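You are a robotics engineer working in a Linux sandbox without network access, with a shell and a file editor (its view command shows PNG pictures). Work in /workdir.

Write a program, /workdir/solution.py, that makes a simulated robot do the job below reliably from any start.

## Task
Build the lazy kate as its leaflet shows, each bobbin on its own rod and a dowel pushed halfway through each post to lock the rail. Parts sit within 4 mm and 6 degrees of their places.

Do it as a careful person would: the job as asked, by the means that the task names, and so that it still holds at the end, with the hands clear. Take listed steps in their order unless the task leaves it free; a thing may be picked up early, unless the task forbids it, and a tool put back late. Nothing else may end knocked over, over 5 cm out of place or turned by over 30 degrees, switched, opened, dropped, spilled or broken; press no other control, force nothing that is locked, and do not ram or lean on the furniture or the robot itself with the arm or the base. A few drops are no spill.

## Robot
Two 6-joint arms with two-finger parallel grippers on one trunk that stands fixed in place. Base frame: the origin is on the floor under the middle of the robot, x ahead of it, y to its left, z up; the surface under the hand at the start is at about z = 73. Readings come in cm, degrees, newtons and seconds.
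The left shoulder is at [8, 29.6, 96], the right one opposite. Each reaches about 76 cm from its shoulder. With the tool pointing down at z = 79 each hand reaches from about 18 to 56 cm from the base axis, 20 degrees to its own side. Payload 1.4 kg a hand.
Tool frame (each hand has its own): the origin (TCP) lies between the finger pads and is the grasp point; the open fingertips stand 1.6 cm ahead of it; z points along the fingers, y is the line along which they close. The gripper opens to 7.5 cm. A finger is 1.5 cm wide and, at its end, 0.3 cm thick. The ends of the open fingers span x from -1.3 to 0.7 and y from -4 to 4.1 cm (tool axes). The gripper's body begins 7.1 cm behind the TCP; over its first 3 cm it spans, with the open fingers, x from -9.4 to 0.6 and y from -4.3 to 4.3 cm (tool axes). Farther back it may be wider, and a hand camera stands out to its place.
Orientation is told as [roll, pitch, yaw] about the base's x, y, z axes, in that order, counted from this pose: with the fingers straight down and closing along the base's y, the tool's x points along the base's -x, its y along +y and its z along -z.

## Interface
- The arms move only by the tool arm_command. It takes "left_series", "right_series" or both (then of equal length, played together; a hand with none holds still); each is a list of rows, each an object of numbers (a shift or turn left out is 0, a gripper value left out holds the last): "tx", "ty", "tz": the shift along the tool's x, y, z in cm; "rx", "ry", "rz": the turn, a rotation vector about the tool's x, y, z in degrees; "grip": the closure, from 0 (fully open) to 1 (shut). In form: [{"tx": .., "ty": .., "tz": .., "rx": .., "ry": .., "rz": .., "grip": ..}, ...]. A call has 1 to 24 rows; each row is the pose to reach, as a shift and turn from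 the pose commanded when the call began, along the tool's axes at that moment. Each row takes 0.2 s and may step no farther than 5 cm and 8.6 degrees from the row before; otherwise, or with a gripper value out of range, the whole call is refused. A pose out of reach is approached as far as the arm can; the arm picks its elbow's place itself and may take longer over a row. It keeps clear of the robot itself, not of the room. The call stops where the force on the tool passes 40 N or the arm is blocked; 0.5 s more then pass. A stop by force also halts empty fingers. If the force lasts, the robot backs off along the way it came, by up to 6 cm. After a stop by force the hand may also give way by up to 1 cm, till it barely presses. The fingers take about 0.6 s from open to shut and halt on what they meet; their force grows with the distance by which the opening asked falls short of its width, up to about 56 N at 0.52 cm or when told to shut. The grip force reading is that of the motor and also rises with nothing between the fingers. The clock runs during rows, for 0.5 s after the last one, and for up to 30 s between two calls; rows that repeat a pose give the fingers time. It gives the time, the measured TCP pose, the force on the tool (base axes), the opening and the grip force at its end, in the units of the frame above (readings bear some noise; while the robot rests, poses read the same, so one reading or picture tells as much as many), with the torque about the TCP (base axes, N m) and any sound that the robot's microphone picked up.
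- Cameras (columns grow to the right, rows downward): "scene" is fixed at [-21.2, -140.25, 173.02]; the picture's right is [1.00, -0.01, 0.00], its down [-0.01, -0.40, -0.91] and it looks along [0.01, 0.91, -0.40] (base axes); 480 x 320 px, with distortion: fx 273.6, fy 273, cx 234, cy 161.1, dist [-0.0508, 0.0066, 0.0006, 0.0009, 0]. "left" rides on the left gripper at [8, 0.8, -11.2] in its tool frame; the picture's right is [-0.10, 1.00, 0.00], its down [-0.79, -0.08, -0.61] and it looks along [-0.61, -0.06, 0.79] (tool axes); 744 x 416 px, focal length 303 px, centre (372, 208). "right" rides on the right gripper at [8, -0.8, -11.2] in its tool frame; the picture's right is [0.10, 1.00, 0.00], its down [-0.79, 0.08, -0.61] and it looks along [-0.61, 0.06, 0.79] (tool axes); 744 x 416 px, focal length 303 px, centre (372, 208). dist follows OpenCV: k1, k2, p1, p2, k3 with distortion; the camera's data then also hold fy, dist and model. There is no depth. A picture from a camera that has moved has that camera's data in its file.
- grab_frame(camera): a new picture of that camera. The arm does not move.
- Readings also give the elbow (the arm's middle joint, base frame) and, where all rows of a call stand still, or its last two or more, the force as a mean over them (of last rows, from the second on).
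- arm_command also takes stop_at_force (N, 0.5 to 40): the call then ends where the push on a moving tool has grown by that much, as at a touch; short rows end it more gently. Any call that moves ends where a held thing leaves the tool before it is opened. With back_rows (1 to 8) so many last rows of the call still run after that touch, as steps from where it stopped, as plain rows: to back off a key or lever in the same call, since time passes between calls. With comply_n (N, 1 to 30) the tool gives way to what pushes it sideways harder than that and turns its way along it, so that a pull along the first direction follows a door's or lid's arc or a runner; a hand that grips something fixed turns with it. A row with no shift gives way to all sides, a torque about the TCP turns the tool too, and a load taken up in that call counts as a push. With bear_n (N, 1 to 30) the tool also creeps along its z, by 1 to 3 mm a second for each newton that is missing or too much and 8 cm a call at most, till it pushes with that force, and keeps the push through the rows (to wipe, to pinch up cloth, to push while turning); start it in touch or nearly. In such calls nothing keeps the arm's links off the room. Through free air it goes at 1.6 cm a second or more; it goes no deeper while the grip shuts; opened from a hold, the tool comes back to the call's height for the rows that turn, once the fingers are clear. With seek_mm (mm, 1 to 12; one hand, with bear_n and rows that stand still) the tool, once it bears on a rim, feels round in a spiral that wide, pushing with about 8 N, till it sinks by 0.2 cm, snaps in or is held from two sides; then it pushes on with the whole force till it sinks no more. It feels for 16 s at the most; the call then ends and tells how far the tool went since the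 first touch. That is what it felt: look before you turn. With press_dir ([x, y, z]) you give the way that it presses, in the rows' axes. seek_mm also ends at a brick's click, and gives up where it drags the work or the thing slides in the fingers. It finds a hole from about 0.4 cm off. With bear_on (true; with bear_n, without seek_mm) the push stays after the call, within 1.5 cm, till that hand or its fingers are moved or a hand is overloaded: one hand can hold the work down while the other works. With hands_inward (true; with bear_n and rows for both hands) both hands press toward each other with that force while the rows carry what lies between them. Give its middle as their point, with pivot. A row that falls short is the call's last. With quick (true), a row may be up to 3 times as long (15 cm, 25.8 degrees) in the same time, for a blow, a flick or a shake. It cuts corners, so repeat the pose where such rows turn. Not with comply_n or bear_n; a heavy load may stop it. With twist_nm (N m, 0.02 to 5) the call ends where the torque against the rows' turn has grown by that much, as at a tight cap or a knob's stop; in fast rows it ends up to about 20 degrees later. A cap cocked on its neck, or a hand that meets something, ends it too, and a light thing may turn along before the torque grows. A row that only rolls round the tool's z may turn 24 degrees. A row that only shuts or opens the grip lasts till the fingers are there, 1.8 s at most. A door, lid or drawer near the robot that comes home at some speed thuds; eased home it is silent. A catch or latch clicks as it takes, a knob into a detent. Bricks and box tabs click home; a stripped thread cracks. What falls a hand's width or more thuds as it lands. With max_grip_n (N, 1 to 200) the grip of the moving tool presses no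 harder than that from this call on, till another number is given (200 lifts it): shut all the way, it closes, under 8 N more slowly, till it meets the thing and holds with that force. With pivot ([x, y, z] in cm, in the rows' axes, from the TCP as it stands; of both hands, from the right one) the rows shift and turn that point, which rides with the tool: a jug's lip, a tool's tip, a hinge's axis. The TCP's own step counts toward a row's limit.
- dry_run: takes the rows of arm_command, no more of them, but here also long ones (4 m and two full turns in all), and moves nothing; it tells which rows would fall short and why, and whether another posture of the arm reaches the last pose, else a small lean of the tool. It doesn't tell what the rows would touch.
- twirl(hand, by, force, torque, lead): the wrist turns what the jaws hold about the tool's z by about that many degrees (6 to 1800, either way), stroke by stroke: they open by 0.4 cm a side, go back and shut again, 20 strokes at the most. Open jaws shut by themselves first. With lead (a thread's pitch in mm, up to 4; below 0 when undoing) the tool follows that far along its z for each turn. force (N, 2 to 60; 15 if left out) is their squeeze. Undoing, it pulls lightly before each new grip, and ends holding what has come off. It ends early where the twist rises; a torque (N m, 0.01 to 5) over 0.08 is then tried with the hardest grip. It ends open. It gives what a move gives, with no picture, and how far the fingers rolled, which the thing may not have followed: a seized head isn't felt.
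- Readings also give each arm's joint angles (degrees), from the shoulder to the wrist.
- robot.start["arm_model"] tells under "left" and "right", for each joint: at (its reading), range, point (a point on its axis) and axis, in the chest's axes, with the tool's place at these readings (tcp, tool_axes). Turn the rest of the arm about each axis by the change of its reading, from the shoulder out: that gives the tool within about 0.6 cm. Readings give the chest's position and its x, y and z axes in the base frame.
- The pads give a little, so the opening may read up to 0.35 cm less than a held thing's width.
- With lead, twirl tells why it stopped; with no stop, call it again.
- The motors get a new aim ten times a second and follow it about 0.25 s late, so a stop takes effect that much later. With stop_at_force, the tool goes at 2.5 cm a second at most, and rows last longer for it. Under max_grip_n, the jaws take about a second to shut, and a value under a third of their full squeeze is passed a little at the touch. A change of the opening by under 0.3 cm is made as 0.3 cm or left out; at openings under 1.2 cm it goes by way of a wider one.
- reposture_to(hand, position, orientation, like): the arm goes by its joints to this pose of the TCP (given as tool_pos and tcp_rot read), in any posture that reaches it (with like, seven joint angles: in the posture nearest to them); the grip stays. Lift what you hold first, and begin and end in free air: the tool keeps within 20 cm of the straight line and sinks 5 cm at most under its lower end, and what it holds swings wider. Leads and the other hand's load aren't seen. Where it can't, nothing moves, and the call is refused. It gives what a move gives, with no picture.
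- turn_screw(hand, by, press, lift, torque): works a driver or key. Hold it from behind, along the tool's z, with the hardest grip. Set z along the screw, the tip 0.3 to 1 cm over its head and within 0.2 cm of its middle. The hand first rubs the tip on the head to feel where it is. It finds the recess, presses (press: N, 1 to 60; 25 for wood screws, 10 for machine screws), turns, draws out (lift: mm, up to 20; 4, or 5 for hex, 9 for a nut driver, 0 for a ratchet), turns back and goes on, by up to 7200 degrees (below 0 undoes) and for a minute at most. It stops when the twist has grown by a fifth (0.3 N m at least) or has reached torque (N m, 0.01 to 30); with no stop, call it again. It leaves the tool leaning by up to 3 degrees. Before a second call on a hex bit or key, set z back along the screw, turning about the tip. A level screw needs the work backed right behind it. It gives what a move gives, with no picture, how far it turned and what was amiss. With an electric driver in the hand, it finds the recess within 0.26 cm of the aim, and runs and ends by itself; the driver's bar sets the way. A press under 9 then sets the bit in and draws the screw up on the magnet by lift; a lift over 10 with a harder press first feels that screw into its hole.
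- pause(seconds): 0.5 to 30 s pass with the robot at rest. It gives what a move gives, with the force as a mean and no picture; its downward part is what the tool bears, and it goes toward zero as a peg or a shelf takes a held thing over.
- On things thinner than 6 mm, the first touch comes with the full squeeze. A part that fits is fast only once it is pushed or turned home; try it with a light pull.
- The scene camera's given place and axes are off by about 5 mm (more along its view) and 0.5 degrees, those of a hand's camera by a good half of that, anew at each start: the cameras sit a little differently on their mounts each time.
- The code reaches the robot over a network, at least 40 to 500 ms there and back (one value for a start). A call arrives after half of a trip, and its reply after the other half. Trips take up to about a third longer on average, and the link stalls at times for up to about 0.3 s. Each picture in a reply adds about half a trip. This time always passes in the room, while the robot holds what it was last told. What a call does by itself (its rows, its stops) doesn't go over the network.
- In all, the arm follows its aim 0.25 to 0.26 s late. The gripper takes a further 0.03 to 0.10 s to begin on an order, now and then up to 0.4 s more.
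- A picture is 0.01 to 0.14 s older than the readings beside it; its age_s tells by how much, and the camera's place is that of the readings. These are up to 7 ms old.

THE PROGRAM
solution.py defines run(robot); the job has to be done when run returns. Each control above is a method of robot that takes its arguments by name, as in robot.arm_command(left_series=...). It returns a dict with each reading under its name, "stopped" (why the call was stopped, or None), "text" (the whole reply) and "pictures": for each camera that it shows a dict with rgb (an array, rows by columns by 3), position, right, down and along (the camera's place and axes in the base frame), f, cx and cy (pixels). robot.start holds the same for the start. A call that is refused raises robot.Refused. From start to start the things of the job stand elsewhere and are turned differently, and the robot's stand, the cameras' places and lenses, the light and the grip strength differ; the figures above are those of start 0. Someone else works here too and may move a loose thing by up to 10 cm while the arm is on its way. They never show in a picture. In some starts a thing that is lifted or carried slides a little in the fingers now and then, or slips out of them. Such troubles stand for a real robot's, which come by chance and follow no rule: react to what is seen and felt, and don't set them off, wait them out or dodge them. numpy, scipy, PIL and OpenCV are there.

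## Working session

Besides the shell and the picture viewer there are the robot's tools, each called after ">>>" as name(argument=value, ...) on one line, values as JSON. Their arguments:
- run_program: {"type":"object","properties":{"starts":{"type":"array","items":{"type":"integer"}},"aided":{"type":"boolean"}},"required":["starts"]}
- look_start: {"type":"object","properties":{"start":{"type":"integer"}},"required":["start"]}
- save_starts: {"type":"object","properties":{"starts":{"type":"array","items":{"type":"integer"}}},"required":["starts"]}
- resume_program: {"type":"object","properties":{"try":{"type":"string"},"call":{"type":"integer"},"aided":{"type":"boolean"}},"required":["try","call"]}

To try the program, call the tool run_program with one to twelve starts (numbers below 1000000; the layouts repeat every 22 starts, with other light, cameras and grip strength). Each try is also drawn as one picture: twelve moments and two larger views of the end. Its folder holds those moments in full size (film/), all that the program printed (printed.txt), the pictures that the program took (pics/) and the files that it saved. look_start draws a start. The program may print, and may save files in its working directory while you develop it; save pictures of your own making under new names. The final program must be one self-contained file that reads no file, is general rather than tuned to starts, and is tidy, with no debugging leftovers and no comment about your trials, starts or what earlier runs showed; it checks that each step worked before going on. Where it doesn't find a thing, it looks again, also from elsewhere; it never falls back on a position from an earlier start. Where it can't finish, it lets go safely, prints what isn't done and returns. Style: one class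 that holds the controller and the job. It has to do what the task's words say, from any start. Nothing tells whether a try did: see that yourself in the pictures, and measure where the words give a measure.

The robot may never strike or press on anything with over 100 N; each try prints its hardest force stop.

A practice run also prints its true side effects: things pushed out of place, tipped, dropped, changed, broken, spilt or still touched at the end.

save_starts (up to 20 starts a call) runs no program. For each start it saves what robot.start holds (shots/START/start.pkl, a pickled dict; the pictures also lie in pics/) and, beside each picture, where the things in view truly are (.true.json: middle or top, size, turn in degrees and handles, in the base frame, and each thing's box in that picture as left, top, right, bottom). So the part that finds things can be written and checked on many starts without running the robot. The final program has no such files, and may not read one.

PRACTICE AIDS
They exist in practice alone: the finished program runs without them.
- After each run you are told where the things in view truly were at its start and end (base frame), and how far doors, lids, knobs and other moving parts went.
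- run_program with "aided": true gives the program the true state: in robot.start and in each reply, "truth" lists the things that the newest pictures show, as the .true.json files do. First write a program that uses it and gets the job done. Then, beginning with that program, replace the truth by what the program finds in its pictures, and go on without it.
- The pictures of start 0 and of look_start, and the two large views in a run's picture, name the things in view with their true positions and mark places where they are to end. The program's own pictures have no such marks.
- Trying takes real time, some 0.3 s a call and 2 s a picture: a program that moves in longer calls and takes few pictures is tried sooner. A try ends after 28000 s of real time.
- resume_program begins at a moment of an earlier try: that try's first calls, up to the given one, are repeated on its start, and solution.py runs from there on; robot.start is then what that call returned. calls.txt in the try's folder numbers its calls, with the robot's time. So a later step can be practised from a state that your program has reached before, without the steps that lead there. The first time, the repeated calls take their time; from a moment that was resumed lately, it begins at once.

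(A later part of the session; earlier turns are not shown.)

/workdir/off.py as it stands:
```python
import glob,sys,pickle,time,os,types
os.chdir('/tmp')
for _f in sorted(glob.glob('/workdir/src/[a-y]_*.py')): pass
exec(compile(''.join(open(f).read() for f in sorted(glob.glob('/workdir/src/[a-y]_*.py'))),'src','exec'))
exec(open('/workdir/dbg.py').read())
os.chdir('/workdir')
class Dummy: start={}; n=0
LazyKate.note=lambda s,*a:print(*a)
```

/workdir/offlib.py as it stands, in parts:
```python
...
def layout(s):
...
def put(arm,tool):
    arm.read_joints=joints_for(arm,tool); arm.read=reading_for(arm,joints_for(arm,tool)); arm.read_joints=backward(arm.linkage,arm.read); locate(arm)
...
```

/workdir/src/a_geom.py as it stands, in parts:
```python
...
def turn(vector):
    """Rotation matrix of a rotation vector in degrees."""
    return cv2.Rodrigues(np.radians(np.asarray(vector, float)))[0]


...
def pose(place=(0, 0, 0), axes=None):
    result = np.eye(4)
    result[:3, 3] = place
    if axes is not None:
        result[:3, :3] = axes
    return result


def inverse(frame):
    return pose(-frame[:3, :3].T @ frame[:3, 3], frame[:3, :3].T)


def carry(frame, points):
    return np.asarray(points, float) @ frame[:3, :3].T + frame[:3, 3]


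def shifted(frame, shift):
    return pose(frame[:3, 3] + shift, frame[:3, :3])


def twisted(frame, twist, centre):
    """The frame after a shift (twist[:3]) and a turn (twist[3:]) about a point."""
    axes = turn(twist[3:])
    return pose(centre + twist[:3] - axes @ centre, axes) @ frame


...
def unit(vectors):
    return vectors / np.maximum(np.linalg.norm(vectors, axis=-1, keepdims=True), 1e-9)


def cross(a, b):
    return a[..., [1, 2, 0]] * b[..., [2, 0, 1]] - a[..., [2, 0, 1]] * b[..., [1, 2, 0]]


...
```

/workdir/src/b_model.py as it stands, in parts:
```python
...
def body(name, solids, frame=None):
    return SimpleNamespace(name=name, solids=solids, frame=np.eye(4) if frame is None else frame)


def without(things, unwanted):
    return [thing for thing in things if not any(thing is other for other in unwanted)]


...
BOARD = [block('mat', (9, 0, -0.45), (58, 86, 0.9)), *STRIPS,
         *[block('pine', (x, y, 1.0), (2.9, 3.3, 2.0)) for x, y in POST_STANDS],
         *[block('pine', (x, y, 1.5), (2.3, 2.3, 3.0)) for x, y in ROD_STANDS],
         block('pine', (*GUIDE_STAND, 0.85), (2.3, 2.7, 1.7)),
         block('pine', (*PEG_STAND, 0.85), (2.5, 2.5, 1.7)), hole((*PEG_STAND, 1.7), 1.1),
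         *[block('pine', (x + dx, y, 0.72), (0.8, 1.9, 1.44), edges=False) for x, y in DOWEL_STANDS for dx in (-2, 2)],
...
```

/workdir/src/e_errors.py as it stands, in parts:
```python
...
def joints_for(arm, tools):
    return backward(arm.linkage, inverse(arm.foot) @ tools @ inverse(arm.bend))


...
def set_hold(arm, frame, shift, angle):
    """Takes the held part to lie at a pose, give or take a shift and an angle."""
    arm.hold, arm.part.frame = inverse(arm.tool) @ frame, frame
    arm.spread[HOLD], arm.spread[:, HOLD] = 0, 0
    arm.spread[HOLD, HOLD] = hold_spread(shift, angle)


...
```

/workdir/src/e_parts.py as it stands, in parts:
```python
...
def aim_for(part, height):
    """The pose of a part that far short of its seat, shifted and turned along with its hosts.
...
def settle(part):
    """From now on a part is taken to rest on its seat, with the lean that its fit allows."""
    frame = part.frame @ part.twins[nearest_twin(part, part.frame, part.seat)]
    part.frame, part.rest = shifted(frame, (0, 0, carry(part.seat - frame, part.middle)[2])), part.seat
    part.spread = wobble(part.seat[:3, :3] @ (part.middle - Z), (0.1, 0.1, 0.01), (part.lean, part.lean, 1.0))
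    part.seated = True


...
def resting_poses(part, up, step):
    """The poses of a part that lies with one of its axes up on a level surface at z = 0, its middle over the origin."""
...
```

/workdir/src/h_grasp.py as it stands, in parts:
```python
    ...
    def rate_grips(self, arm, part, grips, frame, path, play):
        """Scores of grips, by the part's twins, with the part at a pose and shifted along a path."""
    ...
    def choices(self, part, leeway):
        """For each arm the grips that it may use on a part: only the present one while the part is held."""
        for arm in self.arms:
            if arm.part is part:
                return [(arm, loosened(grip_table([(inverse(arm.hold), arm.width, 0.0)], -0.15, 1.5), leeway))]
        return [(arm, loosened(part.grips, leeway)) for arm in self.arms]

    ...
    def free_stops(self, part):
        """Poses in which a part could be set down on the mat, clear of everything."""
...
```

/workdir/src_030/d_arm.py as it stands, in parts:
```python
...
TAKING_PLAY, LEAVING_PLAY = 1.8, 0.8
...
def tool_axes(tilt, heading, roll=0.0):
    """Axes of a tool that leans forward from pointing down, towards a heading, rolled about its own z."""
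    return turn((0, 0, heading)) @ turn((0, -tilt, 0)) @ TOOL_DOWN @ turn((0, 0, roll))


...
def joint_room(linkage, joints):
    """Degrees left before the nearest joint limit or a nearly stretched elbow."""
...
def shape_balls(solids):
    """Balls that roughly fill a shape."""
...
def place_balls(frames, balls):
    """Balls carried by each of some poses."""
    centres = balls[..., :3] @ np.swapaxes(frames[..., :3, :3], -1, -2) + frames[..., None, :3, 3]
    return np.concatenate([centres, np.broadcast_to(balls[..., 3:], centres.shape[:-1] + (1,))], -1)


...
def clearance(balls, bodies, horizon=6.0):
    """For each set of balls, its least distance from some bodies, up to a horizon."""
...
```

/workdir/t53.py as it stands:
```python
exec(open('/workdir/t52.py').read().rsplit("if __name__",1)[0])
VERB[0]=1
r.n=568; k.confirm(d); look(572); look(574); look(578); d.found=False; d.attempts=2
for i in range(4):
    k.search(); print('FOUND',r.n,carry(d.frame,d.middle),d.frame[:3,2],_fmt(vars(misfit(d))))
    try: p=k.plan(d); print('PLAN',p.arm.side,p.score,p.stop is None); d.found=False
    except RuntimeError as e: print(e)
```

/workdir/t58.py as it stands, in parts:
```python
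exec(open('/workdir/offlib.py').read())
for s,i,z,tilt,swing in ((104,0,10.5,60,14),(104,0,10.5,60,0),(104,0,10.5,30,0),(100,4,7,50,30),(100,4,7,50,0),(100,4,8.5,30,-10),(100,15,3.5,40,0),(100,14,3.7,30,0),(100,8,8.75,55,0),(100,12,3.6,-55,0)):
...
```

```bash
cd /workdir && cat src/g_see.py src/e_errors.py
```

```text
    # ------------------------------------------------------------ looking

    def snap(self, arm):
        """A picture from a hand's camera, with the fingers and the other arm masked."""
        view = make_view(self.robot.grab_frame(camera=arm.side)['pictures'][arm.side])
        follow(arm, view.frame @ inverse(arm.read_camera))
        view.arm, view.frame = arm, arm.tool @ arm.camera
        hide_fingers(view, arm.tool, arm.gap)
        other = self.other(arm)
        hide_balls(view, arm_balls(other, other.joints, other.gap))
        return view

    def look(self, arm):
        """Takes a picture and corrects the arm's errors by the base and the stands in it."""
        arm.view = self.snap(arm)
        self.anchor(arm, arm.view)
        return arm.view

    def anchor(self, arm, view):
        guess = view.frame = arm.tool @ arm.camera
        slopes = error_slopes(arm, guess[:3, 3])
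        prior = 3 * slopes @ arm.spread @ slopes.T + spread_of(0.1, 0.3)
        search = np.clip(8 * np.sqrt(prior[3:, 3:].trace()), 8, 45)
        fit = fit_camera(view, [self.board, self.base], self.scene, prior, search)
        anchored = fit.share > 0.6 and fit.share * fit.count > 30
        twist = twist_between(guess, view.frame, guess[:3, 3])
        self.note('anchor', arm.side, round(fit.share, 2), fit.count, twist)
        if anchored:
            absorb(arm, slopes, twist, prior, fit.spread)
        else:
            view.frame = guess
        return anchored

    def vantage(self, arm, points, distances, merit, skip=(), blockers=None, avoid=None):
        """A free tool pose from which the camera shows some points well, and if it can the base too, with its score.

        merit rates the lines of sight; things in skip are seen through; blockers are balls that hide the points,
        and avoid those that the arm keeps away from; both are the other arm if left out.
        """
        points = np.atleast_2d(points).astype(float)
        target = points.mean(0)
        axes = np.array([tool_axes(tilt, heading) for tilt in range(-10, 66, 15) for heading in range(-120, 121, 15)])
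        spots = np.array([carry(arm.camera, unit(np.array([side, -0.3, 1])) * distance)
                          for side in (-0.45, 0, 0.45) for distance in distances])
        tools = np.tile(np.eye(4), (len(axes) * len(spots), 1, 1))
        tools[:, :3, :3] = axes.repeat(len(spots), 0)
        tools[:, :3, 3] = target - (spots @ axes.transpose(0, 2, 1)).reshape(-1, 3)
        tools = np.concatenate([arm.tool[None], tools])
        joints = joints_for(arm, tools)
        slack = joint_room(arm.linkage, joints)
        tools, joints, slack = tools[slack > 6], joints[slack > 6], slack[slack > 6]
        cameras = tools @ arm.camera
        eyes = cameras[:, :3, 3]

        def framed(places):
            local = (places - eyes[:, None]) @ cameras[:, :3, :3]
            across, down = np.abs(local[..., 0]) / local[..., 2], local[..., 1] / local[..., 2]
            between = across < (arm.gap / 2 - 0.9) / 14
            return (local[..., 2] > 0) & (across < 1.1) & (down > -0.63) & ((down < -0.17) | between & (down < 0.25))

        seen = framed(points)
        blockers = own_balls(self.other(arm)) if blockers is None else blockers
        avoid = blockers if avoid is None else avoid
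        for k, point in enumerate(points):
            rays, lengths = unit(eyes - point), np.linalg.norm(eyes - point, axis=1)
            offsets = blockers[:, :3] - point
            along = np.clip(rays @ offsets.T, 0, lengths[:, None])
            beside = np.linalg.norm(offsets, axis=1) ** 2 + along * (along - 2 * rays @ offsets.T)
            seen[:, k] &= np.all(beside > (blockers[:, 3] + 0.3) ** 2, axis=1)
            seen[:, k] &= cast(without(self.scene, skip), point, rays)[0] > lengths
        corners = np.array([(x, y, BASE_TOP) for x in (-5.6, 5.6) for y in (-15.5, -5, 5, 15.5)])
        score = (10 * seen.mean(1) + 3 * np.sqrt(framed(corners).mean(1)) + np.minimum(slack, 15) / 15
                 - np.linalg.norm(eyes - target, axis=1) / 8
                 - np.linalg.norm((joints - arm.joints) * JOINT_LEVERS, axis=1) / 60)
        score += merit(unit(target - eyes)) - np.linalg.norm(carry(arm.foot, arm.linkage.foot) - target) / 15
        for batch in np.array_split(np.argsort(-score), len(score) // 40 + 1):
            balls = arm_balls(arm, joints[batch], arm.gap)
            good = (self.room_for(arm, joints[batch], arm.gap) > 2.5) & (ball_clearance(balls, avoid) > 5.5)
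            good &= seen[batch].any(1) & (lowest(balls) > LOOSE_HEIGHT + 1)
            if good.any():
                best = batch[np.argmax(good)]
                return SimpleNamespace(arm=arm, tool=tools[best], score=score[best])
        return None

    def view_of(self, points, distances, merit, skip=()):
        """A view of some points by the free hand that can show them best. None if neither can."""
        places = [self.vantage(arm, points, distances, merit, skip) for arm in self.arms if not arm.part]
        best = max(filter(None, places), key=lambda place: place.score, default=None)
        if best is None:
            return None
        self.travel(best.arm, best.tool)
        return self.look(best.arm)

    def find_kit(self):
        """Finds where each camera sits on its hand and where the kit lies."""
        for arm in self.arms:
            self.set_gap(arm, FULL_GAP)
        for arm, side in zip(self.arms, (1, -1)):
            self.travel(arm, pose((-17, 24 * side, 27), tool_axes(5, -25 * side)))
        for arm, side in zip(self.arms, (1, -1)):
            for x, y, z, tilt, heading in ((-17, 24, 27, 5, -25), (-20, 20, 31, 12, -10), (-14, 28, 30, 0, -45)):
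                self.travel(arm, pose((x, y * side, z), tool_axes(tilt, heading * side)))
                if self.find_base(arm):
                    break
            else:
                raise RuntimeError(f'the {arm.side} camera did not find the base')
        self.unknown = []

    def find_base(self, arm):
        view = self.snap(arm)
        mount = fit_mount([view, make_view(self.robot.start['pictures'][arm.side])], [arm.gap] * 2, arm.read_camera)
        arm.camera = arm.camera if mount is None else mount
        self.note('mount', arm.side, mount is not None, twist_between(arm.read_camera, arm.camera, arm.camera[:3, 3]))
        guess = view.frame = arm.tool @ arm.camera
        hide_fingers(view, arm.tool, arm.gap)
        best = (0.5, None)
        for shift in sorted(((x, y, 0) for x in range(-12, 13, 4) for y in range(-24, 25, 4)), key=np.linalg.norm):
            view.frame = shifted(guess, shift)
            fit = fit_camera(view, [self.board, self.base], self.scene, spread_of(3, 3), 25)
            best = max(best, (fit.share * (fit.count > 150), view.frame), key=lambda pair: pair[0])
            if best[0] > 0.68:
                break
        self.note('kit', best[0], shift)
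        if best[1] is None:
            return False
        shift = BASE_TOP * Z - carry(guess @ inverse(best[1]), BASE_TOP * Z)
        for each in self.arms if arm is self.left else [arm]:
            each.foot = shifted(each.foot, shift * (1, 1, 0))
            locate(each)
        return self.anchor(arm, view)

    def fit_resting(self, part, views, frame, rest, spread):
        slopes = error_slopes(views[0].arm, carry(frame, part.middle))
        prior = spread + 0.3 * slopes @ views[0].arm.spread @ slopes.T + spread_of(0.005, 0.02)
        return fit_body(views, part, self.scene, frame, rest, prior)

    def fit_any(self, part, views, starts, spread):
        """The best of the fits that begin at each of some poses."""
        fits = [self.fit_resting(part, views, start, start, spread) for start in starts if start is not None]
        return max(fits, key=support_of)

    def sight(self, part, views, spread=None, least=0.0):
        """Corrects the pose of a part that no hand holds. Tells whether it is there, or None if the views can't tell.

        With a spread, it is also looked for that far around. least is a share of its outline that must be found.
        """
        if spread is None:
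            fit = self.fit_resting(part, views, part.frame, part.rest, part.spread)
        else:
            starts = [scan_body(views, part, self.scene, carry(part.frame, part.middle), spread), part.frame, part.rest]
            fit = max((self.fit_resting(part, views, start, part.rest, part.spread + 0.25 * spread)
                       for start in starts if start is not None), key=support_of)
        there = verdict(fit) and bool(fit.share > least)
        self.note('sight', part.name, there, round(fit.share, 2), fit.count, twist_between(part.rest, fit.frame, carry(part.rest, part.middle)))
        if there:
            part.frame, part.doubt = fit.frame, fit.spread
        return there

    def sight_held(self, arm, view):
        """Corrects the pose of the part in a hand by that hand's own view or by the other's. Gives the fit."""
        part = arm.part
        guess, centre = part.frame, carry(part.frame, part.middle)
        slopes = error_slopes(arm, centre, float(view.arm is not arm), 1.0)
        prior = 2 * slopes @ arm.spread @ slopes.T + spread_of(0.03, 0.1)
        fit = fit_body([view], part, self.scene, guess, guess, prior)
        self.note('held', 'own' if view.arm is arm else 'witness', part.name, verdict(fit), round(fit.share, 2), fit.count, twist_between(guess, fit.frame, centre))
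        if verdict(fit, 8):
            absorb(arm, slopes, twist_between(guess, fit.frame, centre), prior, fit.spread)
        return fit

    def track_held(self, arm, views, jolt=1.0):
        """Finds how the part lies in the fingers now, and tells whether that worked.

        It may have sunk or swung in them; jolt tells how much it was shaken. A sinking is only believed where it
        leaves the part clear of the base, which would hide the end that tells.
        """
        part, tool, across = arm.part, arm.tool, arm.tool[:3, 1]
        shake_hold(arm, jolt)
        last, taken, down = part.frame, tool @ inverse(arm.grip), across * across[2] - Z
        pads, to_kit = place_balls(tool, np.array([(0, 0, 0, 0.9), (0, 0, 1, 0.6)])), np.kron(np.eye(2), tool[:3, :3])

        def fitted(frame):
            slopes = error_slopes(arm, carry(frame, part.middle), 0.0, 1.0)
            prior = slopes @ arm.spread @ slopes.T + spread_of(0.06, 0.3)
            return fit_body(views, part, self.scene, frame, frame, prior)

        def worth(fit):
            twist, as_taken = (twist_between(frame, fit.frame, tool[:3, 3]) for frame in (last, taken))
            sunk, risen = max(twist[2], as_taken[2] - 0.1) < -0.25, min(twist[2], as_taken[2]) > 1
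            buried = sunk and clearance(place_balls(fit.frame, shape_balls(part.solids)), [self.base]) < 0.5
            if not verdict(fit) or buried or risen or clearance(pads, [body('', part.solids, fit.frame)]) > 0:
                return -np.inf
            oddness = min(np.linalg.norm(move[3:]) / 6 + np.linalg.norm(move[:3] - down * max(move[:3] @ down, 0)) * 4
                          for move in (twist, as_taken))
            forced = min(strain(tool, fit.frame, other) for other in (last, pinched(tool, fit.frame, arm.grip)))
            return evidence(fit) - oddness - forced

        kept = best = fitted(last)
        wide = [(0.6, 6), (1.0, 20), (2.0, 12), (0.6, 40)], np.arange(0.4, 3.3, 0.4)
        narrow = [(0.5, 5)], (-0.3, 0.3)
        for spreads, sinkings in (wide, narrow):
            starts = [scan_body(views, part, self.scene, tool[:3, 3], to_kit @ hold_spread(*spread) @ to_kit.T)
                      for spread in spreads]
            starts += [shifted(pinched(tool, part.frame, arm.grip), down * sinking) for sinking in sinkings] + [taken]
            best = max([best] + [fitted(start) for start in starts if start is not None], key=worth)
            if worth(best) < evidence(kept) + 3 + 0.025 * kept.count:
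                break
            part.frame = best.frame
        if part.frame is not last:
            self.note('SLID', twist_between(arm.hold, inverse(arm.tool) @ best.frame, np.zeros(3)), round(evidence(kept)), round(worth(best)))
            set_hold(arm, best.frame, 0.3, 3)
        fits = [self.sight_held(arm, view) for view in views]
        return any(map(verdict, fits)) or not any(map(is_absent, fits))

    def fit_loose(self, part, view, guess, spread):
        """Fits a part near a guess, and if that leaves a doubt looks for it as far around as a spread allows."""
        fit = self.fit_resting(part, [view], guess, guess, spread)
        if is_clear(fit):
            return fit
        guessed = body(part.name, part.solids, guess)
        start = scan_body([view], guessed, without(self.scene, [part]), carry(guess, part.middle), spread)
        return fit if start is None else max(fit, self.fit_resting(part, [view], start, guess, spread), key=support_of)

    def fit_tilted(self, part, view, guess):
        """Fits a part that may lean any way. One view hardly tells its range, so it is put where it meets a thing."""
        frame = self.fit_loose(part, view, guess, TUMBLED).frame
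        resting = landed(part, frame, unit(carry(frame, part.middle) - view.frame[:3, 3]), 3, self.scene)
        return self.fit_resting(part, [view], resting, resting, spread_of(0.1, 4))

    def has_room(self, part, frame):
        """Whether a part could lie at a pose, where no other part is, nor one of the strips that look like parts."""
        others = [other for other in without(self.parts, [part]) if other.found] + [body('strips', STRIPS)]
        return clearance(place_balls(frame, shape_balls(part.solids)), others) > -0.3

    def is_on_way_in(self, part, view):
        """Looks for a part in its host, if it went missing there."""
        if part.entry is None:
            return False
        before, part.frame = (part.frame, part.rest, part.spread), part.entry
        if not verdict(self.sight_seated(part, [view])):
            part.frame, part.rest, part.spread = before
        return part.found

    def detect(self, part, view):
        """Looks for a part where it last was and anywhere else in a view. Tells whether that leaves no doubt.

        It is taken to lie level unless only a tilt, as against a stand, explains what the view shows.
        A part that a hand has been at may have fallen onto anything, so one view is not enough for it.
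        """
        if self.is_on_way_in(part, view):
            return True
        best, part.found, well = 0.0, False, False
        gains, on_paper = colour_gains(view, self.scene, part.colour.replace('steel', 'silver'))
        guesses = [guess for guess in guess_poses(view, part, gains, on_paper, [self.board, self.base, self.table])
                   if self.has_room(part, guess)]
        for guess, tilted in [*product([part.rest] + guesses[:7], [False]), *product(guesses[:3], [True])]:
            if tilted and well:
                break
            fit = self.fit_tilted(part, view, guess) if tilted else self.fit_loose(part, view, guess, LYING)
            centre = carry(guess, part.middle)
            twist = twist_between(guess, fit.frame, centre)
            score = fit.count * (fit.share - fit.bars.found)
            score -= 2 + 0.14 * fit.count if tilted else 1.5 * np.linalg.norm(twist[3:5])
            score -= 5 * sum(np.linalg.norm(centre - ghost) < 2 for ghost in part.ghosts)
            coloured = fit.bars is BARS['steel'] or match_silhouette(view, part, fit.frame, gains, 1)[0] > 8
            self.note('detect', part.name, 'tilted' * tilted, round(fit.share, 2), fit.count, round(score, 1), coloured, self.has_room(part, fit.frame), carry(fit.frame, part.middle), twist[3:])
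            if verdict(fit) and coloured and score > best and self.has_room(part, fit.frame):
                best, part.frame, part.found, part.loose = score, fit.frame, True, True
                part.rest = fit.frame if tilted else twisted(guess, twist * (1, 1, 0, 0, 0, 1), centre)
                part.spread, well = 0.2 * TUMBLED if tilted else LYING, fit.share > 0.8 and fit.count > 45
        return well and not part.attempts and shows(view, extremes(part), without(self.scene, [part])).all()

    def pin_down(self, part, views):
        """Finds the height and tilt of a part that the first of two views shows. Tells whether both agree on it."""
        scanned = scan_body(views, part, self.scene, carry(part.frame, part.middle), blind_spread(part, views[0]))
        free = self.fit_any(part, views, [part.frame, scanned], TUMBLED)
        along = [free.frame @ pose(part.axis * part.span * k / 10) for k in range(-3, 4)]
        free = self.fit_any(part, views, along, TUMBLED)
        resting = landed(part, levelled(part, free.frame), -Z, 1, self.scene)
        level = self.fit_resting(part, views, resting, resting, LEVEL)
        frame, spread = (level.frame, LEVEL) if support_of(level) > 0.85 * support_of(free) else (free.frame, PROPPED)
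        fits = [self.fit_resting(part, [view], frame, frame, spread_of(0.05, 0.3)) for view in views]
        self.note('pin', part.name, spread is LEVEL, round(support_of(free)), round(support_of(level)), [(round(fit.share, 2), fit.count) for fit in fits], carry(frame, part.middle), frame[:3, 2])
        shares = [fit.share for fit in fits]
        agreed = all(map(verdict, fits)) and min(shares) > level.bars.found and np.mean(shares) > level.bars.clear
        if not agreed or not self.has_room(part, frame):
            return False
        part.frame, part.rest, part.spread = frame, frame, spread
        return True

    def look_closer(self, part, view):
        """Views a part from nearer by and from other sides, until it is beyond doubt or proves not to be there."""
        shun = []
        while part.found and len(shun) < 3:
            shun.append(unit(carry(part.frame, part.middle) - view.frame[:3, 3]))
            merit = parallax(part.frame[:3, :3] @ part.axis, shun) if part.attempts else novelty(shun[1:])
            last, view = view, self.view_of(extremes(part), (21, 28, 37), merit, [part])
            if view is None or part.attempts and self.pin_down(part, [last, view]) or self.detect(part, view):
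                return

    def search(self):
        """Looks over the table, from ever new places, until each missing part is found and has been seen whole."""
        for part in filter(is_entered, self.missing):
            part.entry = part.frame
            self.confirm(part)
        spots = np.array([(x, y, 1.5) for x in range(-18, 23, 4) for y in range(-60, 47, 4)])
        spots[:, 2] += BASE_TOP * np.all(np.abs(spots[:, :2]) < BASE[0].half[:2] + 1, axis=1)
        looks, eyes = np.zeros(len(spots)), []
        while self.missing:
            if len(eyes) > 24:
                raise RuntimeError(f'the {self.missing[0].name} was not found')
            last = carry(self.missing[0].frame, self.missing[0].middle)
            cost = np.linalg.norm((spots - last)[:, :2], axis=1) + 35 * looks
            first = spots[np.argmin(cost)]
            near = (np.linalg.norm(spots - first, axis=1) < 16) & (cost < cost.min() + 20)
            view = self.view_of(spots[near], (30, 37, 44), novelty([unit(first - eye) for eye in eyes[-5:]]))
            looks += 0.4 * near
            eyes.append(first + 30 * Z if view is None else view.frame[:3, 3])
            if view is None:
                continue
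            looks += 0.8 * shows(view, spots, self.scene)
            for part in [part for part in self.missing if not self.detect(part, view)]:
                self.look_closer(part, view)

# ---------------------------------------------------------------- where an arm truly is

# An arm's errors, six numbers each: its foot's pose, joint offsets, flex, backlash, passing joint errors,
# the tool's pose on the wrist, and the pose of the held part in the fingers.
FOOT, JOINT_TERMS, PASSING, BEND, HOLD = slice(0, 6), slice(6, 30), slice(24, 30), slice(30, 36), slice(36, 42)
ERROR_SPREAD = np.array([[3, 3, 2, 1.2, 1.2, 3], [2.5] * 6, [0.01, 0.15, 0.2, 0.5, 0.5, 0.3], [0.1] * 6,
                         [0.08, 0.08, 0.1, 0.15, 0.15, 0.15], [0.25, 0.25, 0.25, 0.4, 0.4, 0.4], [0.01] * 6]).ravel()
USUAL_TERMS = np.array([[0] * 6, [0, 0.12, 0.15, 0.6, 0.6, 0], [-0.1] * 6, [0] * 6], float)
PICTURE_NOISE = spread_of(0.02, 0.05)


def read_pose(reply, side):
    axes = Rotation.from_euler('xyz', reply[side + '_tcp_rot'], degrees=True).as_matrix()
    return pose(reply[side + '_tool_pos'], axes @ TOOL_DOWN)


def make_arm(start, side):
    linkage = make_linkage(start['arm_model'][side], np.array(start['chest position']))
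    read = read_pose(start, side)
    camera = inverse(read) @ make_view(start['pictures'][side]).frame
    arm = SimpleNamespace(side=side, linkage=linkage, read=read, read_joints=backward(linkage, read),
                          read_camera=camera, camera=camera, gap=start[side + '_finger_gap'], sense=np.zeros(6),
                          foot=np.eye(4), terms=USUAL_TERMS.copy(), bend=np.eye(4), hold=np.eye(4), part=None,
                          grip=np.eye(4), width=0.0, spread=np.diag(ERROR_SPREAD ** 2), barred=[], view=None)
    locate(arm)
    return arm


def error_factors(arm, joints):
    """What each of the joint terms is multiplied by in a posture."""
    return np.array([np.ones(6), sag_torques(*forward(arm.linkage, joints)[1:]), arm.sense, np.ones(6)])


def locate(arm):
    """Works out the true joints and tool pose from the readings, and carries the held part along."""
    arm.joints = arm.read_joints + (arm.terms * error_factors(arm, arm.read_joints)).sum(0)
    arm.tool = tool_at(arm, arm.joints)
    if arm.part:
        arm.part.frame = arm.tool @ arm.hold


def tool_at(arm, joints):
    return arm.foot @ forward(arm.linkage, joints)[0] @ arm.bend


def joints_for(arm, tools):
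    return backward(arm.linkage, inverse(arm.foot) @ tools @ inverse(arm.bend))


def reading_for(arm, joints):
    """The pose that the tool would read in a true posture."""
    guess = joints - arm.joints + arm.read_joints
    return forward(arm.linkage, joints - (arm.terms * error_factors(arm, guess)).sum(0))[0]


def follow(arm, read):
    """Takes in a new reading. The farther the arm went, the less is left of its passing errors."""
    joints = backward(arm.linkage, read)
    step = joints - arm.read_joints
    arm.read, arm.read_joints, arm.sense = read, joints, np.clip(arm.sense + step / 0.2, -1, 1)
    keep = np.ones(len(ERROR_SPREAD))
    keep[PASSING] = np.exp(-np.abs(step).sum() / 60 - np.minimum(np.abs(step), 1) / 8)
    arm.terms[3] *= keep[PASSING]
    arm.spread = arm.spread * np.outer(keep, keep) + np.diag((1 - keep ** 2) * ERROR_SPREAD ** 2)
    locate(arm)


def error_slopes(arm, centre, of_arm=1.0, of_hold=0.0):
    """The twist about a point that each error gives the tool (of_arm) and a part within the fingers (of_hold)."""
    def screws(points, axes):
        return np.hstack([np.radians(cross(axes, centre - points)), axes]).T

    def free(frame):
        return np.hstack([np.vstack([frame[:3, :3], np.zeros((3, 3))]), screws(frame[:3, 3], frame[:3, :3].T)])

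    points, axes = forward(arm.linkage, arm.joints)[1:]
    joints = screws(carry(arm.foot, points), axes @ arm.foot[:3, :3].T)
    own = np.hstack([free(np.eye(4)), *[joints * factor for factor in error_factors(arm, arm.read_joints)],
                     free(arm.tool)])
    return np.hstack([of_arm * own, of_hold * free(arm.tool)])


def absorb(arm, slopes, twist, prior, posterior, trust=0.15):
    """Kalman update of an arm's errors by a fit that went from a prior to a posterior spread and found a twist."""
    seen = trust * (np.linalg.inv(posterior) - np.linalg.inv(prior))
    soften = np.linalg.inv(np.eye(6) + seen @ PICTURE_NOISE)
    seen, pull = soften @ seen, trust * soften @ np.linalg.solve(posterior, twist)
    gain = arm.spread @ slopes.T @ np.linalg.inv(np.eye(6) + seen @ slopes @ arm.spread @ slopes.T)
    step = gain @ pull
    spread = arm.spread - gain @ seen @ slopes @ arm.spread
    arm.spread = (spread + spread.T) / 2
    arm.terms += step[JOINT_TERMS].reshape(4, 6)
    arm.foot = twisted(arm.foot, step[FOOT], np.zeros(3))
    arm.bend = arm.bend @ twisted(np.eye(4), step[BEND], np.zeros(3))
    arm.hold = twisted(arm.hold, step[HOLD], np.zeros(3))
    locate(arm)


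def hold_spread(shift, angle):
    """How a part may move between the pads, which nearly fix it in three ways of the six."""
    return spread_of((shift, 0.04, shift), (1.0, angle, 1.0))


def set_hold(arm, frame, shift, angle):
    """Takes the held part to lie at a pose, give or take a shift and an angle."""
    arm.hold, arm.part.frame = inverse(arm.tool) @ frame, frame
    arm.spread[HOLD], arm.spread[:, HOLD] = 0, 0
    arm.spread[HOLD, HOLD] = hold_spread(shift, angle)


def shake_hold(arm, jolt):
    """Allows for the held part having moved. The pads turn a square bar back about its length, so that can't add up."""
    part, keep = arm.part, np.eye(len(ERROR_SPREAD))
    arm.spread[HOLD, HOLD] += jolt ** 2 * hold_spread(0.12, 1.5)
    if part.axis[2] and not part.round:
        keep[-3:, -3:] -= 0.6 * np.outer(arm.hold[:3, 2], arm.hold[:3, 2])
        off = twist_between(inverse(arm.grip), arm.hold, np.zeros(3))
        arm.hold = twisted(inverse(arm.grip), keep[HOLD, HOLD] @ off, np.zeros(3))
        arm.spread = keep @ arm.spread @ keep.T
        locate(arm)


def grips_width(arm, width):
    """Whether the fingers' gap fits a thing of that width."""
    return width - 0.5 < arm.gap < width + 0.35


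def load_balls(arm):
    """Balls that fill the held part, in the tool's frame. None for an empty hand."""
    return place_balls(arm.hold, shape_balls(arm.part.solids)) if arm.part else None


def arm_balls(arm, joints, gap, load=None):
    """Balls that cover an arm, and a load, in each of some true postures."""
    tools, points, _ = forward(arm.linkage, joints)
    tools = arm.foot @ tools @ arm.bend
    groups = [place_balls(tools, hand_balls(gap)), link_balls(carry(arm.foot, points))]
    return np.concatenate(groups if load is None else groups + [place_balls(tools, load)], -2)


def own_balls(arm):
    return arm_balls(arm, arm.joints, arm.gap, load_balls(arm))
```

```bash
cd /workdir && cat offlib.py && cat t52.py && (timeout 500 python t53.py 2>&1 | tail -30)
```

```text
exec(open('/workdir/off.py').read())
import json
def layout(s):
    st=pickle.load(open(f'/workdir/shots/{s}/start.pkl','rb'))
    r=Dummy(); r.start=st
    k=LazyKate(r)
    T=json.load(open(f'/workdir/shots/{s}/pics/000_scene.true.json'))['things']
    for c in ('left','right'): T+=json.load(open(f'/workdir/shots/{s}/pics/000_{c}.true.json'))['things']
    g=[t for t in T if 'dowel' in t['name']]; K=np.array((g[0]['centre'][0]+12.5,max(t['centre'][1] for t in g)+24,73.9))
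    for a in k.arms: a.foot=pose(-K); locate(a)
    k.unknown=[]; k.K=K
    for p in k.parts:
        if not p.loose: continue
        key={'rail':'top rail','peg':'tension peg'}.get(p.name,p.name.split()[0]+' plying')
        t=next((t for t in T if key in t['name']),None)
        if t is None: print('no truth',p.name); p.found=True; continue
        c=np.array(t['centre'])-K
        if p.name=='rail': R=turn((0,0,t['yaw']+90))
        elif t['tilt']: R=turn((0,0,t['yaw']+90))@turn((0,90,0))
        else: R=np.eye(3)
        p.frame=p.rest=pose(c,R)@pose(-p.middle); p.found=True; p.spread=LYING
    return k
def put(arm,tool):
    arm.read_joints=joints_for(arm,tool); arm.read=reading_for(arm,joints_for(arm,tool)); arm.read_joints=backward(arm.linkage,arm.read); locate(arm)
def tdesc(tool):
    z=tool[:3,2]; return 'tilt %.0f head %.0f'%(np.degrees(np.arccos(-z[2])),np.degrees(np.arctan2(z[1],z[0])))
import zlib
def run_views(run):
    d=sorted(glob.glob(f'/workdir/runs/{run}*'))[0]
    S=pickle.load(open(d+'/states.pkl','rb')); P=sorted((f for f in glob.glob(d+'/pics/*.png') if not os.path.basename(f).startswith('000_')),key=lambda f:int(os.path.basename(f).split('_')[0]))
    return d,S,P
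def get_view(S,P,n):
    s=next(s for s in S if s['n']==n); f=P[s['pic']-1]
    j=json.load(open(f[:-4]+'.json')); j['rgb']=cv2.imread(f)[:,:,::-1]; v=make_view(j); v.name=f'{n}.png'; v.file=f
    v.frame=s['frame']; v.hidden=np.unpackbits(np.frombuffer(zlib.decompress(s['hidden']),np.uint8))[:v.hidden.size].reshape(v.hidden.shape)>0
    return v,s
def set_state(k,s):
    for p,(f,fo) in zip(k.parts,s['parts']): p.frame=f; p.found=fo
    k.base.frame=s['base']
def load_ck(d):
    return restore(Dummy(),sorted(glob.glob(d+'/ck_*.pkl'),key=lambda f:int(f.split('_')[-1][:-4]))[-1])
_d=open('/workdir/dev.py').read(); exec(_d[_d.index('def draw('):])
def level_under(place,bodies): return 30 - cast(bodies, np.array([place[0], place[1], 30.0]), -Z[None])[0][0]
# offline look at the second dowel of 032_start95
exec(open('/workdir/rep.py').read().split("if __name__")[0])
r=Replay('032_start95',900); k=r.k=LazyKate(r); VERB=[0]
LazyKate.note=lambda s,*a: VERB[0] and print(f'[{r.n}]',*map(_fmt,a))
G=sorted(r.M)
def arm_of(n): return k.left if 'left' in r.M[n].split('/')[-1] else k.right
def look(n): r.n=n-1; return k.look(arm_of(n))
for n in G[:2]: r.n=n-1; k.find_base(arm_of(n))
k.unknown=[]
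for p in k.parts[:13]: p.found=True; p.frame=p.rest=p.seat; p.loose=False; settle(p)
k.parts[14].frame=k.parts[14].rest=pose((10.3,-32.5,0)); k.parts[14].found=True
d=k.parts[13]; d.frame=d.rest=aim_for(d,2.2); d.attempts=1
k.left.gap=3.1; k.right.gap=1.9
for n in [n for n in G if 440<n<567]: look(n)
def view_of(*a,**kw):
    n=next(m for m in G if m>r.n); return look(n)
k.view_of=view_of
if __name__=='__main__':
    VERB[0]=1
    r.n=568; k.confirm(d); print(r.n, carry(d.frame,d.middle))
    v=look(578); print('still',k.still_there(d,v),[p.name for p in k.missing]); d.attempts=2
    k.search(); print(r.n,carry(d.frame,d.middle),vars(misfit(d)))
[569] anchor left 1.0 119 [-0.   -0.01 -0.01 -0.   -0.01 -0.01]
[570] anchor right 0.97 168 [-0.01 -0.02 -0.04 -0.07  0.01  0.01]
[570] seated dowel [(0.73, 67, 2.17), (0.71, 68, 2.15), (0.75, 69, 2.19)]
[570] sight post True 0.81 199 [-0.03 -0.07  0.01  0.08 -0.11  0.66]
[570] CONFIRM dowel True height=2.14 aside=0.32 angle=2.30 rise=0.00  axial 0.03
[572] anchor left 0.94 165 [ 0.1  -0.15 -0.01 -0.07  0.1  -0.13]
[574] anchor left 0.91 116 [ 0.07 -0.26 -0.18 -0.15  0.03 -0.13]
[578] anchor left 0.99 177 [ 0.06 -0.02 -0.02  0.07  0.07  0.28]
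[579] DESYNC skipped move
[580] anchor left 0.93 231 [-0.05 -0.09 -0.03 -0.13  0.01  0.12]
[581] DESYNC skipped move
[582] DESYNC wrong camera
Traceback (most recent call last):
  File "/workdir/t53.py", line 5, in <module>
    k.search(); print('FOUND',r.n,carry(d.frame,d.middle),d.frame[:3,2],_fmt(vars(misfit(d))))
    ~~~~~~~~^^
  File "src", line 1872, in search
  File "src", line 2284, in confirm
  File "<string>", line 36, in _look2
  File "src", line 1582, in look
  File "src", line 1572, in snap
  File "<string>", line 41, in grab_frame
Done
```

```bash
cd /workdir && cat > t59.py <<'E'
exec(open('/workdir/offlib.py').read())
import collections
for s,i,z,tilt,swing in ((104,0,10.5,60,0),(104,0,10.5,30,0),(100,4,8.5,30,-10)):
    k=layout(s); p=k.parts[i]
    for q in k.parts[:i]: q.frame=q.rest=q.seat; q.found=True; q.loose=False; settle(q)
    a=k.left; grip=pose((0,0,z),tool_axes(tilt,0)); put(a,aim_for(p,p.depth+p.hover)@grip)
    a.part,a.grip,a.width=p,grip,p.grips.widths[0]; a.gap=a.width-.1; set_hold(a,a.tool@pose(axes=turn((0,-swing,0)))@inverse(grip),.1,2)
    st=k.free_stops(p)
    print(s,p.name,len(st),collections.Counter(tuple(np.round(carry(f,p.middle)[:2]).astype(int).tolist()) for f in st))
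    print([ (q.name,np.round(carry(q.frame,q.middle)[:2]).tolist()) for q in k.parts if q.loose])
    for leeway,fall in ((0.3,0),(0.6,0),(0.6,1),(0.6,2.5)):
        (arm,grips),=k.choices(p,leeway)
        n=0; m=0
        for rest in st:
            stop=shifted(rest,(fall+.2)*Z)
            tools=(stop@p.twins@grips.poses[:,None]).reshape(-1,4,4)
            m+=(joint_room(a.linkage,joints_for(a,tools))>1).any()
            n+=np.isfinite(k.rate_grips(arm,p,grips,stop,[3*Z],LEAVING_PLAY)).any()
        print('  ',leeway,fall,'reach',m,'ok',n)
E
python t59.py
```

```text
104 post 58 Counter({(10, -24): 14, (16, -30): 12, (10, -18): 8, (10, -30): 6, (16, -24): 6, (0, -36): 4, (16, -36): 4, (16, 36): 4})
[('yellow bobbin', [-2.0, -28.0]), ('blue bobbin', [0.0, -52.0]), ('red bobbin', [-17.0, -37.0]), ('rail', [-14.0, 0.0]), ('peg', [12.0, -42.0])]
   0.3 0 reach 3 ok 0
   0.6 0 reach 3 ok 0
   0.6 1 reach 4 ok 0
   0.6 2.5 reach 6 ok 0
104 post 58 Counter({(10, -24): 14, (16, -30): 12, (10, -18): 8, (10, -30): 6, (16, -24): 6, (0, -36): 4, (16, -36): 4, (16, 36): 4})
[('yellow bobbin', [-2.0, -28.0]), ('blue bobbin', [0.0, -52.0]), ('red bobbin', [-17.0, -37.0]), ('rail', [-14.0, 0.0]), ('peg', [12.0, -42.0])]
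   0.3 0 reach 3 ok 0
   0.6 0 reach 3 ok 0
   0.6 1 reach 3 ok 0
   0.6 2.5 reach 3 ok 0
100 rod 25 Counter({(16, -36): 3, (16, -30): 3, (16, -24): 2, (16, 36): 2, (-15, 18): 1, (-15, 24): 1, (-15, 30): 1, (-15, 36): 1, (0, -30): 1, (10, -30): 1, (10, -24): 1, (10, -18): 1, (10, -12): 1, (10, -6): 1, (10, 0): 1, (10, 6): 1, (10, 12): 1, (16, 24): 1, (16, 30): 1})
[('yellow bobbin', [4.0, -26.0]), ('blue bobbin', [-7.0, -35.0]), ('red bobbin', [3.0, -41.0]), ('rail', [-13.0, -1.0]), ('peg', [-8.0, -19.0])]
   0.3 0 reach 19 ok 0
   0.6 0 reach 19 ok 0
   0.6 1 reach 19 ok 0
   0.6 2.5 reach 19 ok 1
```

View /workdir/start0/pics/000_scene.png

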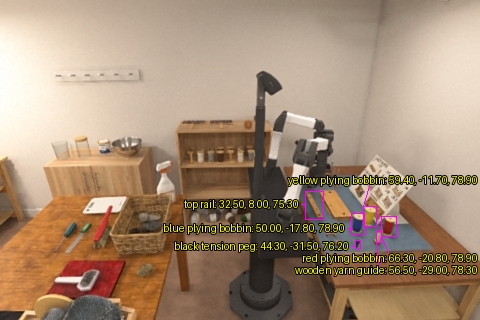

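```bash
cd /workdir && cat > t60.py <<'E'
exec(open('/workdir/offlib.py').read())
import collections
def stops_for(k,part,gap):
    balls, things = shape_balls(part.solids), without(k.scene, [part])
    raised = [body('', BOARD[1:])] + without(things, [k.board, k.table])
    level = [frame for up in part.ups for frame in resting_poses(part, up, 15)]
    stops = np.array([shifted(frame, (x, y, 0)) for x, y, frame in product(range(-15,17,2), range(-39, 40, 3), level)])
    return stops[clearance(place_balls(stops, balls), raised) > gap]
for s,i,z,tilt,swing in ((104,0,10.5,60,0),(104,0,10.5,30,0),(104,1,10.5,40,0),(100,4,8.5,30,-10),(100,2,8.5,40,0)):
    k=layout(s); p=k.parts[i]
    for q in k.parts[:i]: q.frame=q.rest=q.seat; q.found=True; q.loose=False; settle(q)
    a=k.left; grip=pose((0,0,z),tool_axes(tilt,0)); put(a,aim_for(p,p.depth+p.hover)@grip)
    a.part,a.grip,a.width=p,grip,p.grips.widths[0]; a.gap=a.width-.1; set_hold(a,a.tool@pose(axes=turn((0,-swing,0)))@inverse(grip),.1,2)
    for gap in (2.0,1.0):
      st=stops_for(k,p,gap); st=st[st[:,1,3]>-25]; st=k.random.permutation(st)[:400]
      print(s,p.name,tilt,'gap',gap,len(st))
      for leeway,pitch in ((0.3,0),(0.3,15),(0.3,30),(0.3,45)):
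        (arm,grips),=k.choices(p,leeway)
        ok=[]
        for rest in st:
            stop=twisted(rest,np.r_[0,0,0,pitch*unit(cross(rest[:3,2],Z))],rest[:3,3]); stop=shifted(stop,.2*Z)
            if np.isfinite(k.rate_grips(arm,p,grips,stop,[3*Z],LEAVING_PLAY)).any(): ok.append(tuple(np.round(carry(rest,p.middle)[:2]).astype(int).tolist())+(int(np.degrees(np.arctan2(rest[1,2],rest[0,2]))),))
        print('  ',leeway,pitch,'ok',len(ok),ok[:7])
E
time python t60.py
```

```text
104 post 60 gap 2.0 400
   0.3 0 ok 2 [(5, 30, -90), (5, 33, 89)]
   0.3 15 ok 6 [(5, 30, -90), (5, 27, -90), (5, 33, 89), (5, 36, 90), (5, 39, 89), (15, 39, 90)]
   0.3 30 ok 73 [(13, 6, 105), (15, 24, -90), (11, -3, -105), (7, -21, 180), (5, 30, -90), (15, 0, 90), (13, -9, 74)]
   0.3 45 ok 86 [(13, 6, 105), (11, -3, -105), (7, -21, 180), (5, 30, -90), (15, 0, 90), (13, -9, 74), (11, 12, 74)]
104 post 60 gap 1.0 400
   0.3 0 ok 4 [(5, 33, 89), (-5, 39, 89), (-15, 39, 75), (5, 39, 104)]
   0.3 15 ok 14 [(15, 39, 74), (5, 27, -90), (5, 33, 89), (5, 27, -105), (-13, 18, 0), (15, 36, 74), (5, 33, -90)]
   0.3 30 ok 83 [(15, 39, 74), (9, 6, -90), (-13, -18, 165), (13, -9, 74), (9, 18, 120), (15, -9, 105), (13, 6, 120)]
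   0.3 45 ok 115 [(15, 39, 74), (9, 6, -90), (-13, -18, 165), (13, -9, 74), (11, 6, -75), (13, -6, -105), (5, 30, 89)]
104 post 30 gap 2.0 400
   0.3 0 ok 0 []
   0.3 15 ok 22 [(11, -3, 89), (15, 24, -105), (15, -12, 90), (1, -21, 180), (13, -12, 90), (11, -12, 74), (11, -3, 90)]
   0.3 30 ok 44 [(5, 36, -90), (13, 6, 105), (5, 30, -90), (15, 27, -90), (15, 0, 90), (15, 36, 90), (13, -9, 74)]
   0.3 45 ok 66 [(13, 6, 105), (15, 24, -90), (11, -3, 89), (5, 30, -90), (15, 27, -90), (15, 0, 90), (3, -21, 165)]
104 post 30 gap 1.0 400
   0.3 0 ok 0 []
   0.3 15 ok 25 [(15, -9, 105), (15, 24, -105), (11, -9, 74), (-1, -21, 180), (13, -3, 90), (1, -21, -165), (3, 39, 120)]
   0.3 30 ok 66 [(13, -9, 74), (15, 21, -135), (9, 0, 89), (-9, -12, 90), (15, -9, 105), (13, 6, 120), (15, 24, -105)]
   0.3 45 ok 98 [(11, -3, 104), (-13, -18, 165), (15, 21, -135), (9, 18, 120), (9, 0, 89), (-9, -12, 90), (15, -9, 105)]
104 post 40 gap 2.0 400
   0.3 0 ok 0 []
   0.3 15 ok 28 [(15, 24, -90), (5, 30, -90), (15, 27, -90), (15, 0, 90), (15, 36, 90), (13, -9, 74), (5, 33, 89)]
   0.3 30 ok 55 [(5, 36, -90), (13, 6, 105), (15, 24, -90), (5, 30, -90), (15, 27, -90), (15, 0, 90), (15, 36, 90)]
   0.3 45 ok 66 [(5, 36, -90), (13, 6, 105), (15, 24, -90), (5, 30, -90), (15, 0, 90), (15, 36, 90), (13, -9, 74)]
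104 post 40 gap 1.0 400
   0.3 0 ok 0 []
   0.3 15 ok 32 [(13, -9, 74), (5, 30, 89), (9, 0, 89), (11, -9, 74), (5, 33, 89), (5, 27, -105), (-1, -21, 180)]
   0.3 30 ok 80 [(13, -9, 74), (15, 21, -135), (5, 30, 89), (9, 18, 120), (-9, -12, 90), (15, -9, 105), (13, 6, 120)]
   0.3 45 ok 95 [(15, 39, 74), (-13, -18, 165), (13, -9, 74), (15, 21, -135), (5, 30, 89), (9, 18, 120), (5, 27, 74)]
100 rod 30 gap 2.0 222
   0.3 0 ok 0 []
   0.3 15 ok 43 [(9, 12, -90), (-15, 24, -74), (5, 39, -90), (13, 12, -105), (15, 30, -90), (5, 33, -90), (-15, 39, -90)]
   0.3 30 ok 78 [(13, 12, -74), (9, 12, -90), (-15, 24, -74), (5, 27, -105), (15, 39, -60), (5, 39, -90), (13, 12, -105)]
   0.3 45 ok 108 [(11, -6, -105), (13, 12, -74), (-15, 15, -150), (9, 12, -90), (-15, 24, -74), (5, 27, -105), (11, 0, -90)]
100 rod 30 gap 1.0 400
   0.3 0 ok 0 []
   0.3 15 ok 92 [(-5, 39, -74), (-15, 33, -90), (-15, 27, -74), (15, 36, -90), (-9, -21, 180), (13, 24, -90), (-5, 27, -90)]
   0.3 30 ok 183 [(13, 6, -105), (-5, 39, -74), (-15, 33, -90), (-15, 27, -74), (-15, -21, -135), (5, -18, -150), (9, 18, -60)]
   0.3 45 ok 243 [(13, 6, -105), (-5, 39, -74), (-15, 33, -90), (-15, 27, -74), (-15, -21, -135), (9, 18, -60), (-1, 30, -150)]
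100 rod 40 gap 2.0 222
   0.3 0 ok 0 []
   0.3 15 ok 45 [(9, 12, -90), (-15, 24, -74), (5, 39, -90), (13, 12, -105), (11, 9, -105), (15, 30, -90), (11, 9, -90)]
   0.3 30 ok 76 [(13, 12, -74), (9, 12, -90), (-15, 24, -74), (5, 27, -105), (15, 39, -60), (5, 39, -90), (13, 12, -105)]
   0.3 45 ok 105 [(11, -6, -105), (13, 12, -74), (-15, 15, -150), (9, 12, -90), (-15, 24, -74), (5, 27, -105), (11, 0, -90)]
100 rod 40 gap 1.0 400
   0.3 0 ok 0 []
   0.3 15 ok 92 [(-5, 39, -74), (-15, 33, -90), (-15, 27, -74), (-9, -21, 180), (13, 24, -90), (-5, 27, -90), (-5, 36, -105)]
   0.3 30 ok 170 [(13, 6, -105), (-5, 39, -74), (-15, 33, -90), (-15, 27, -74), (-15, -21, -135), (5, -18, -150), (9, 18, -60)]
   0.3 45 ok 231 [(13, 6, -105), (-5, 39, -74), (-15, 33, -90), (-15, 27, -74), (-15, -21, -135), (9, 18, -60), (-1, 30, -150)]
real	0m30.340s
user	0m30.963s
sys	0m0.148s
```

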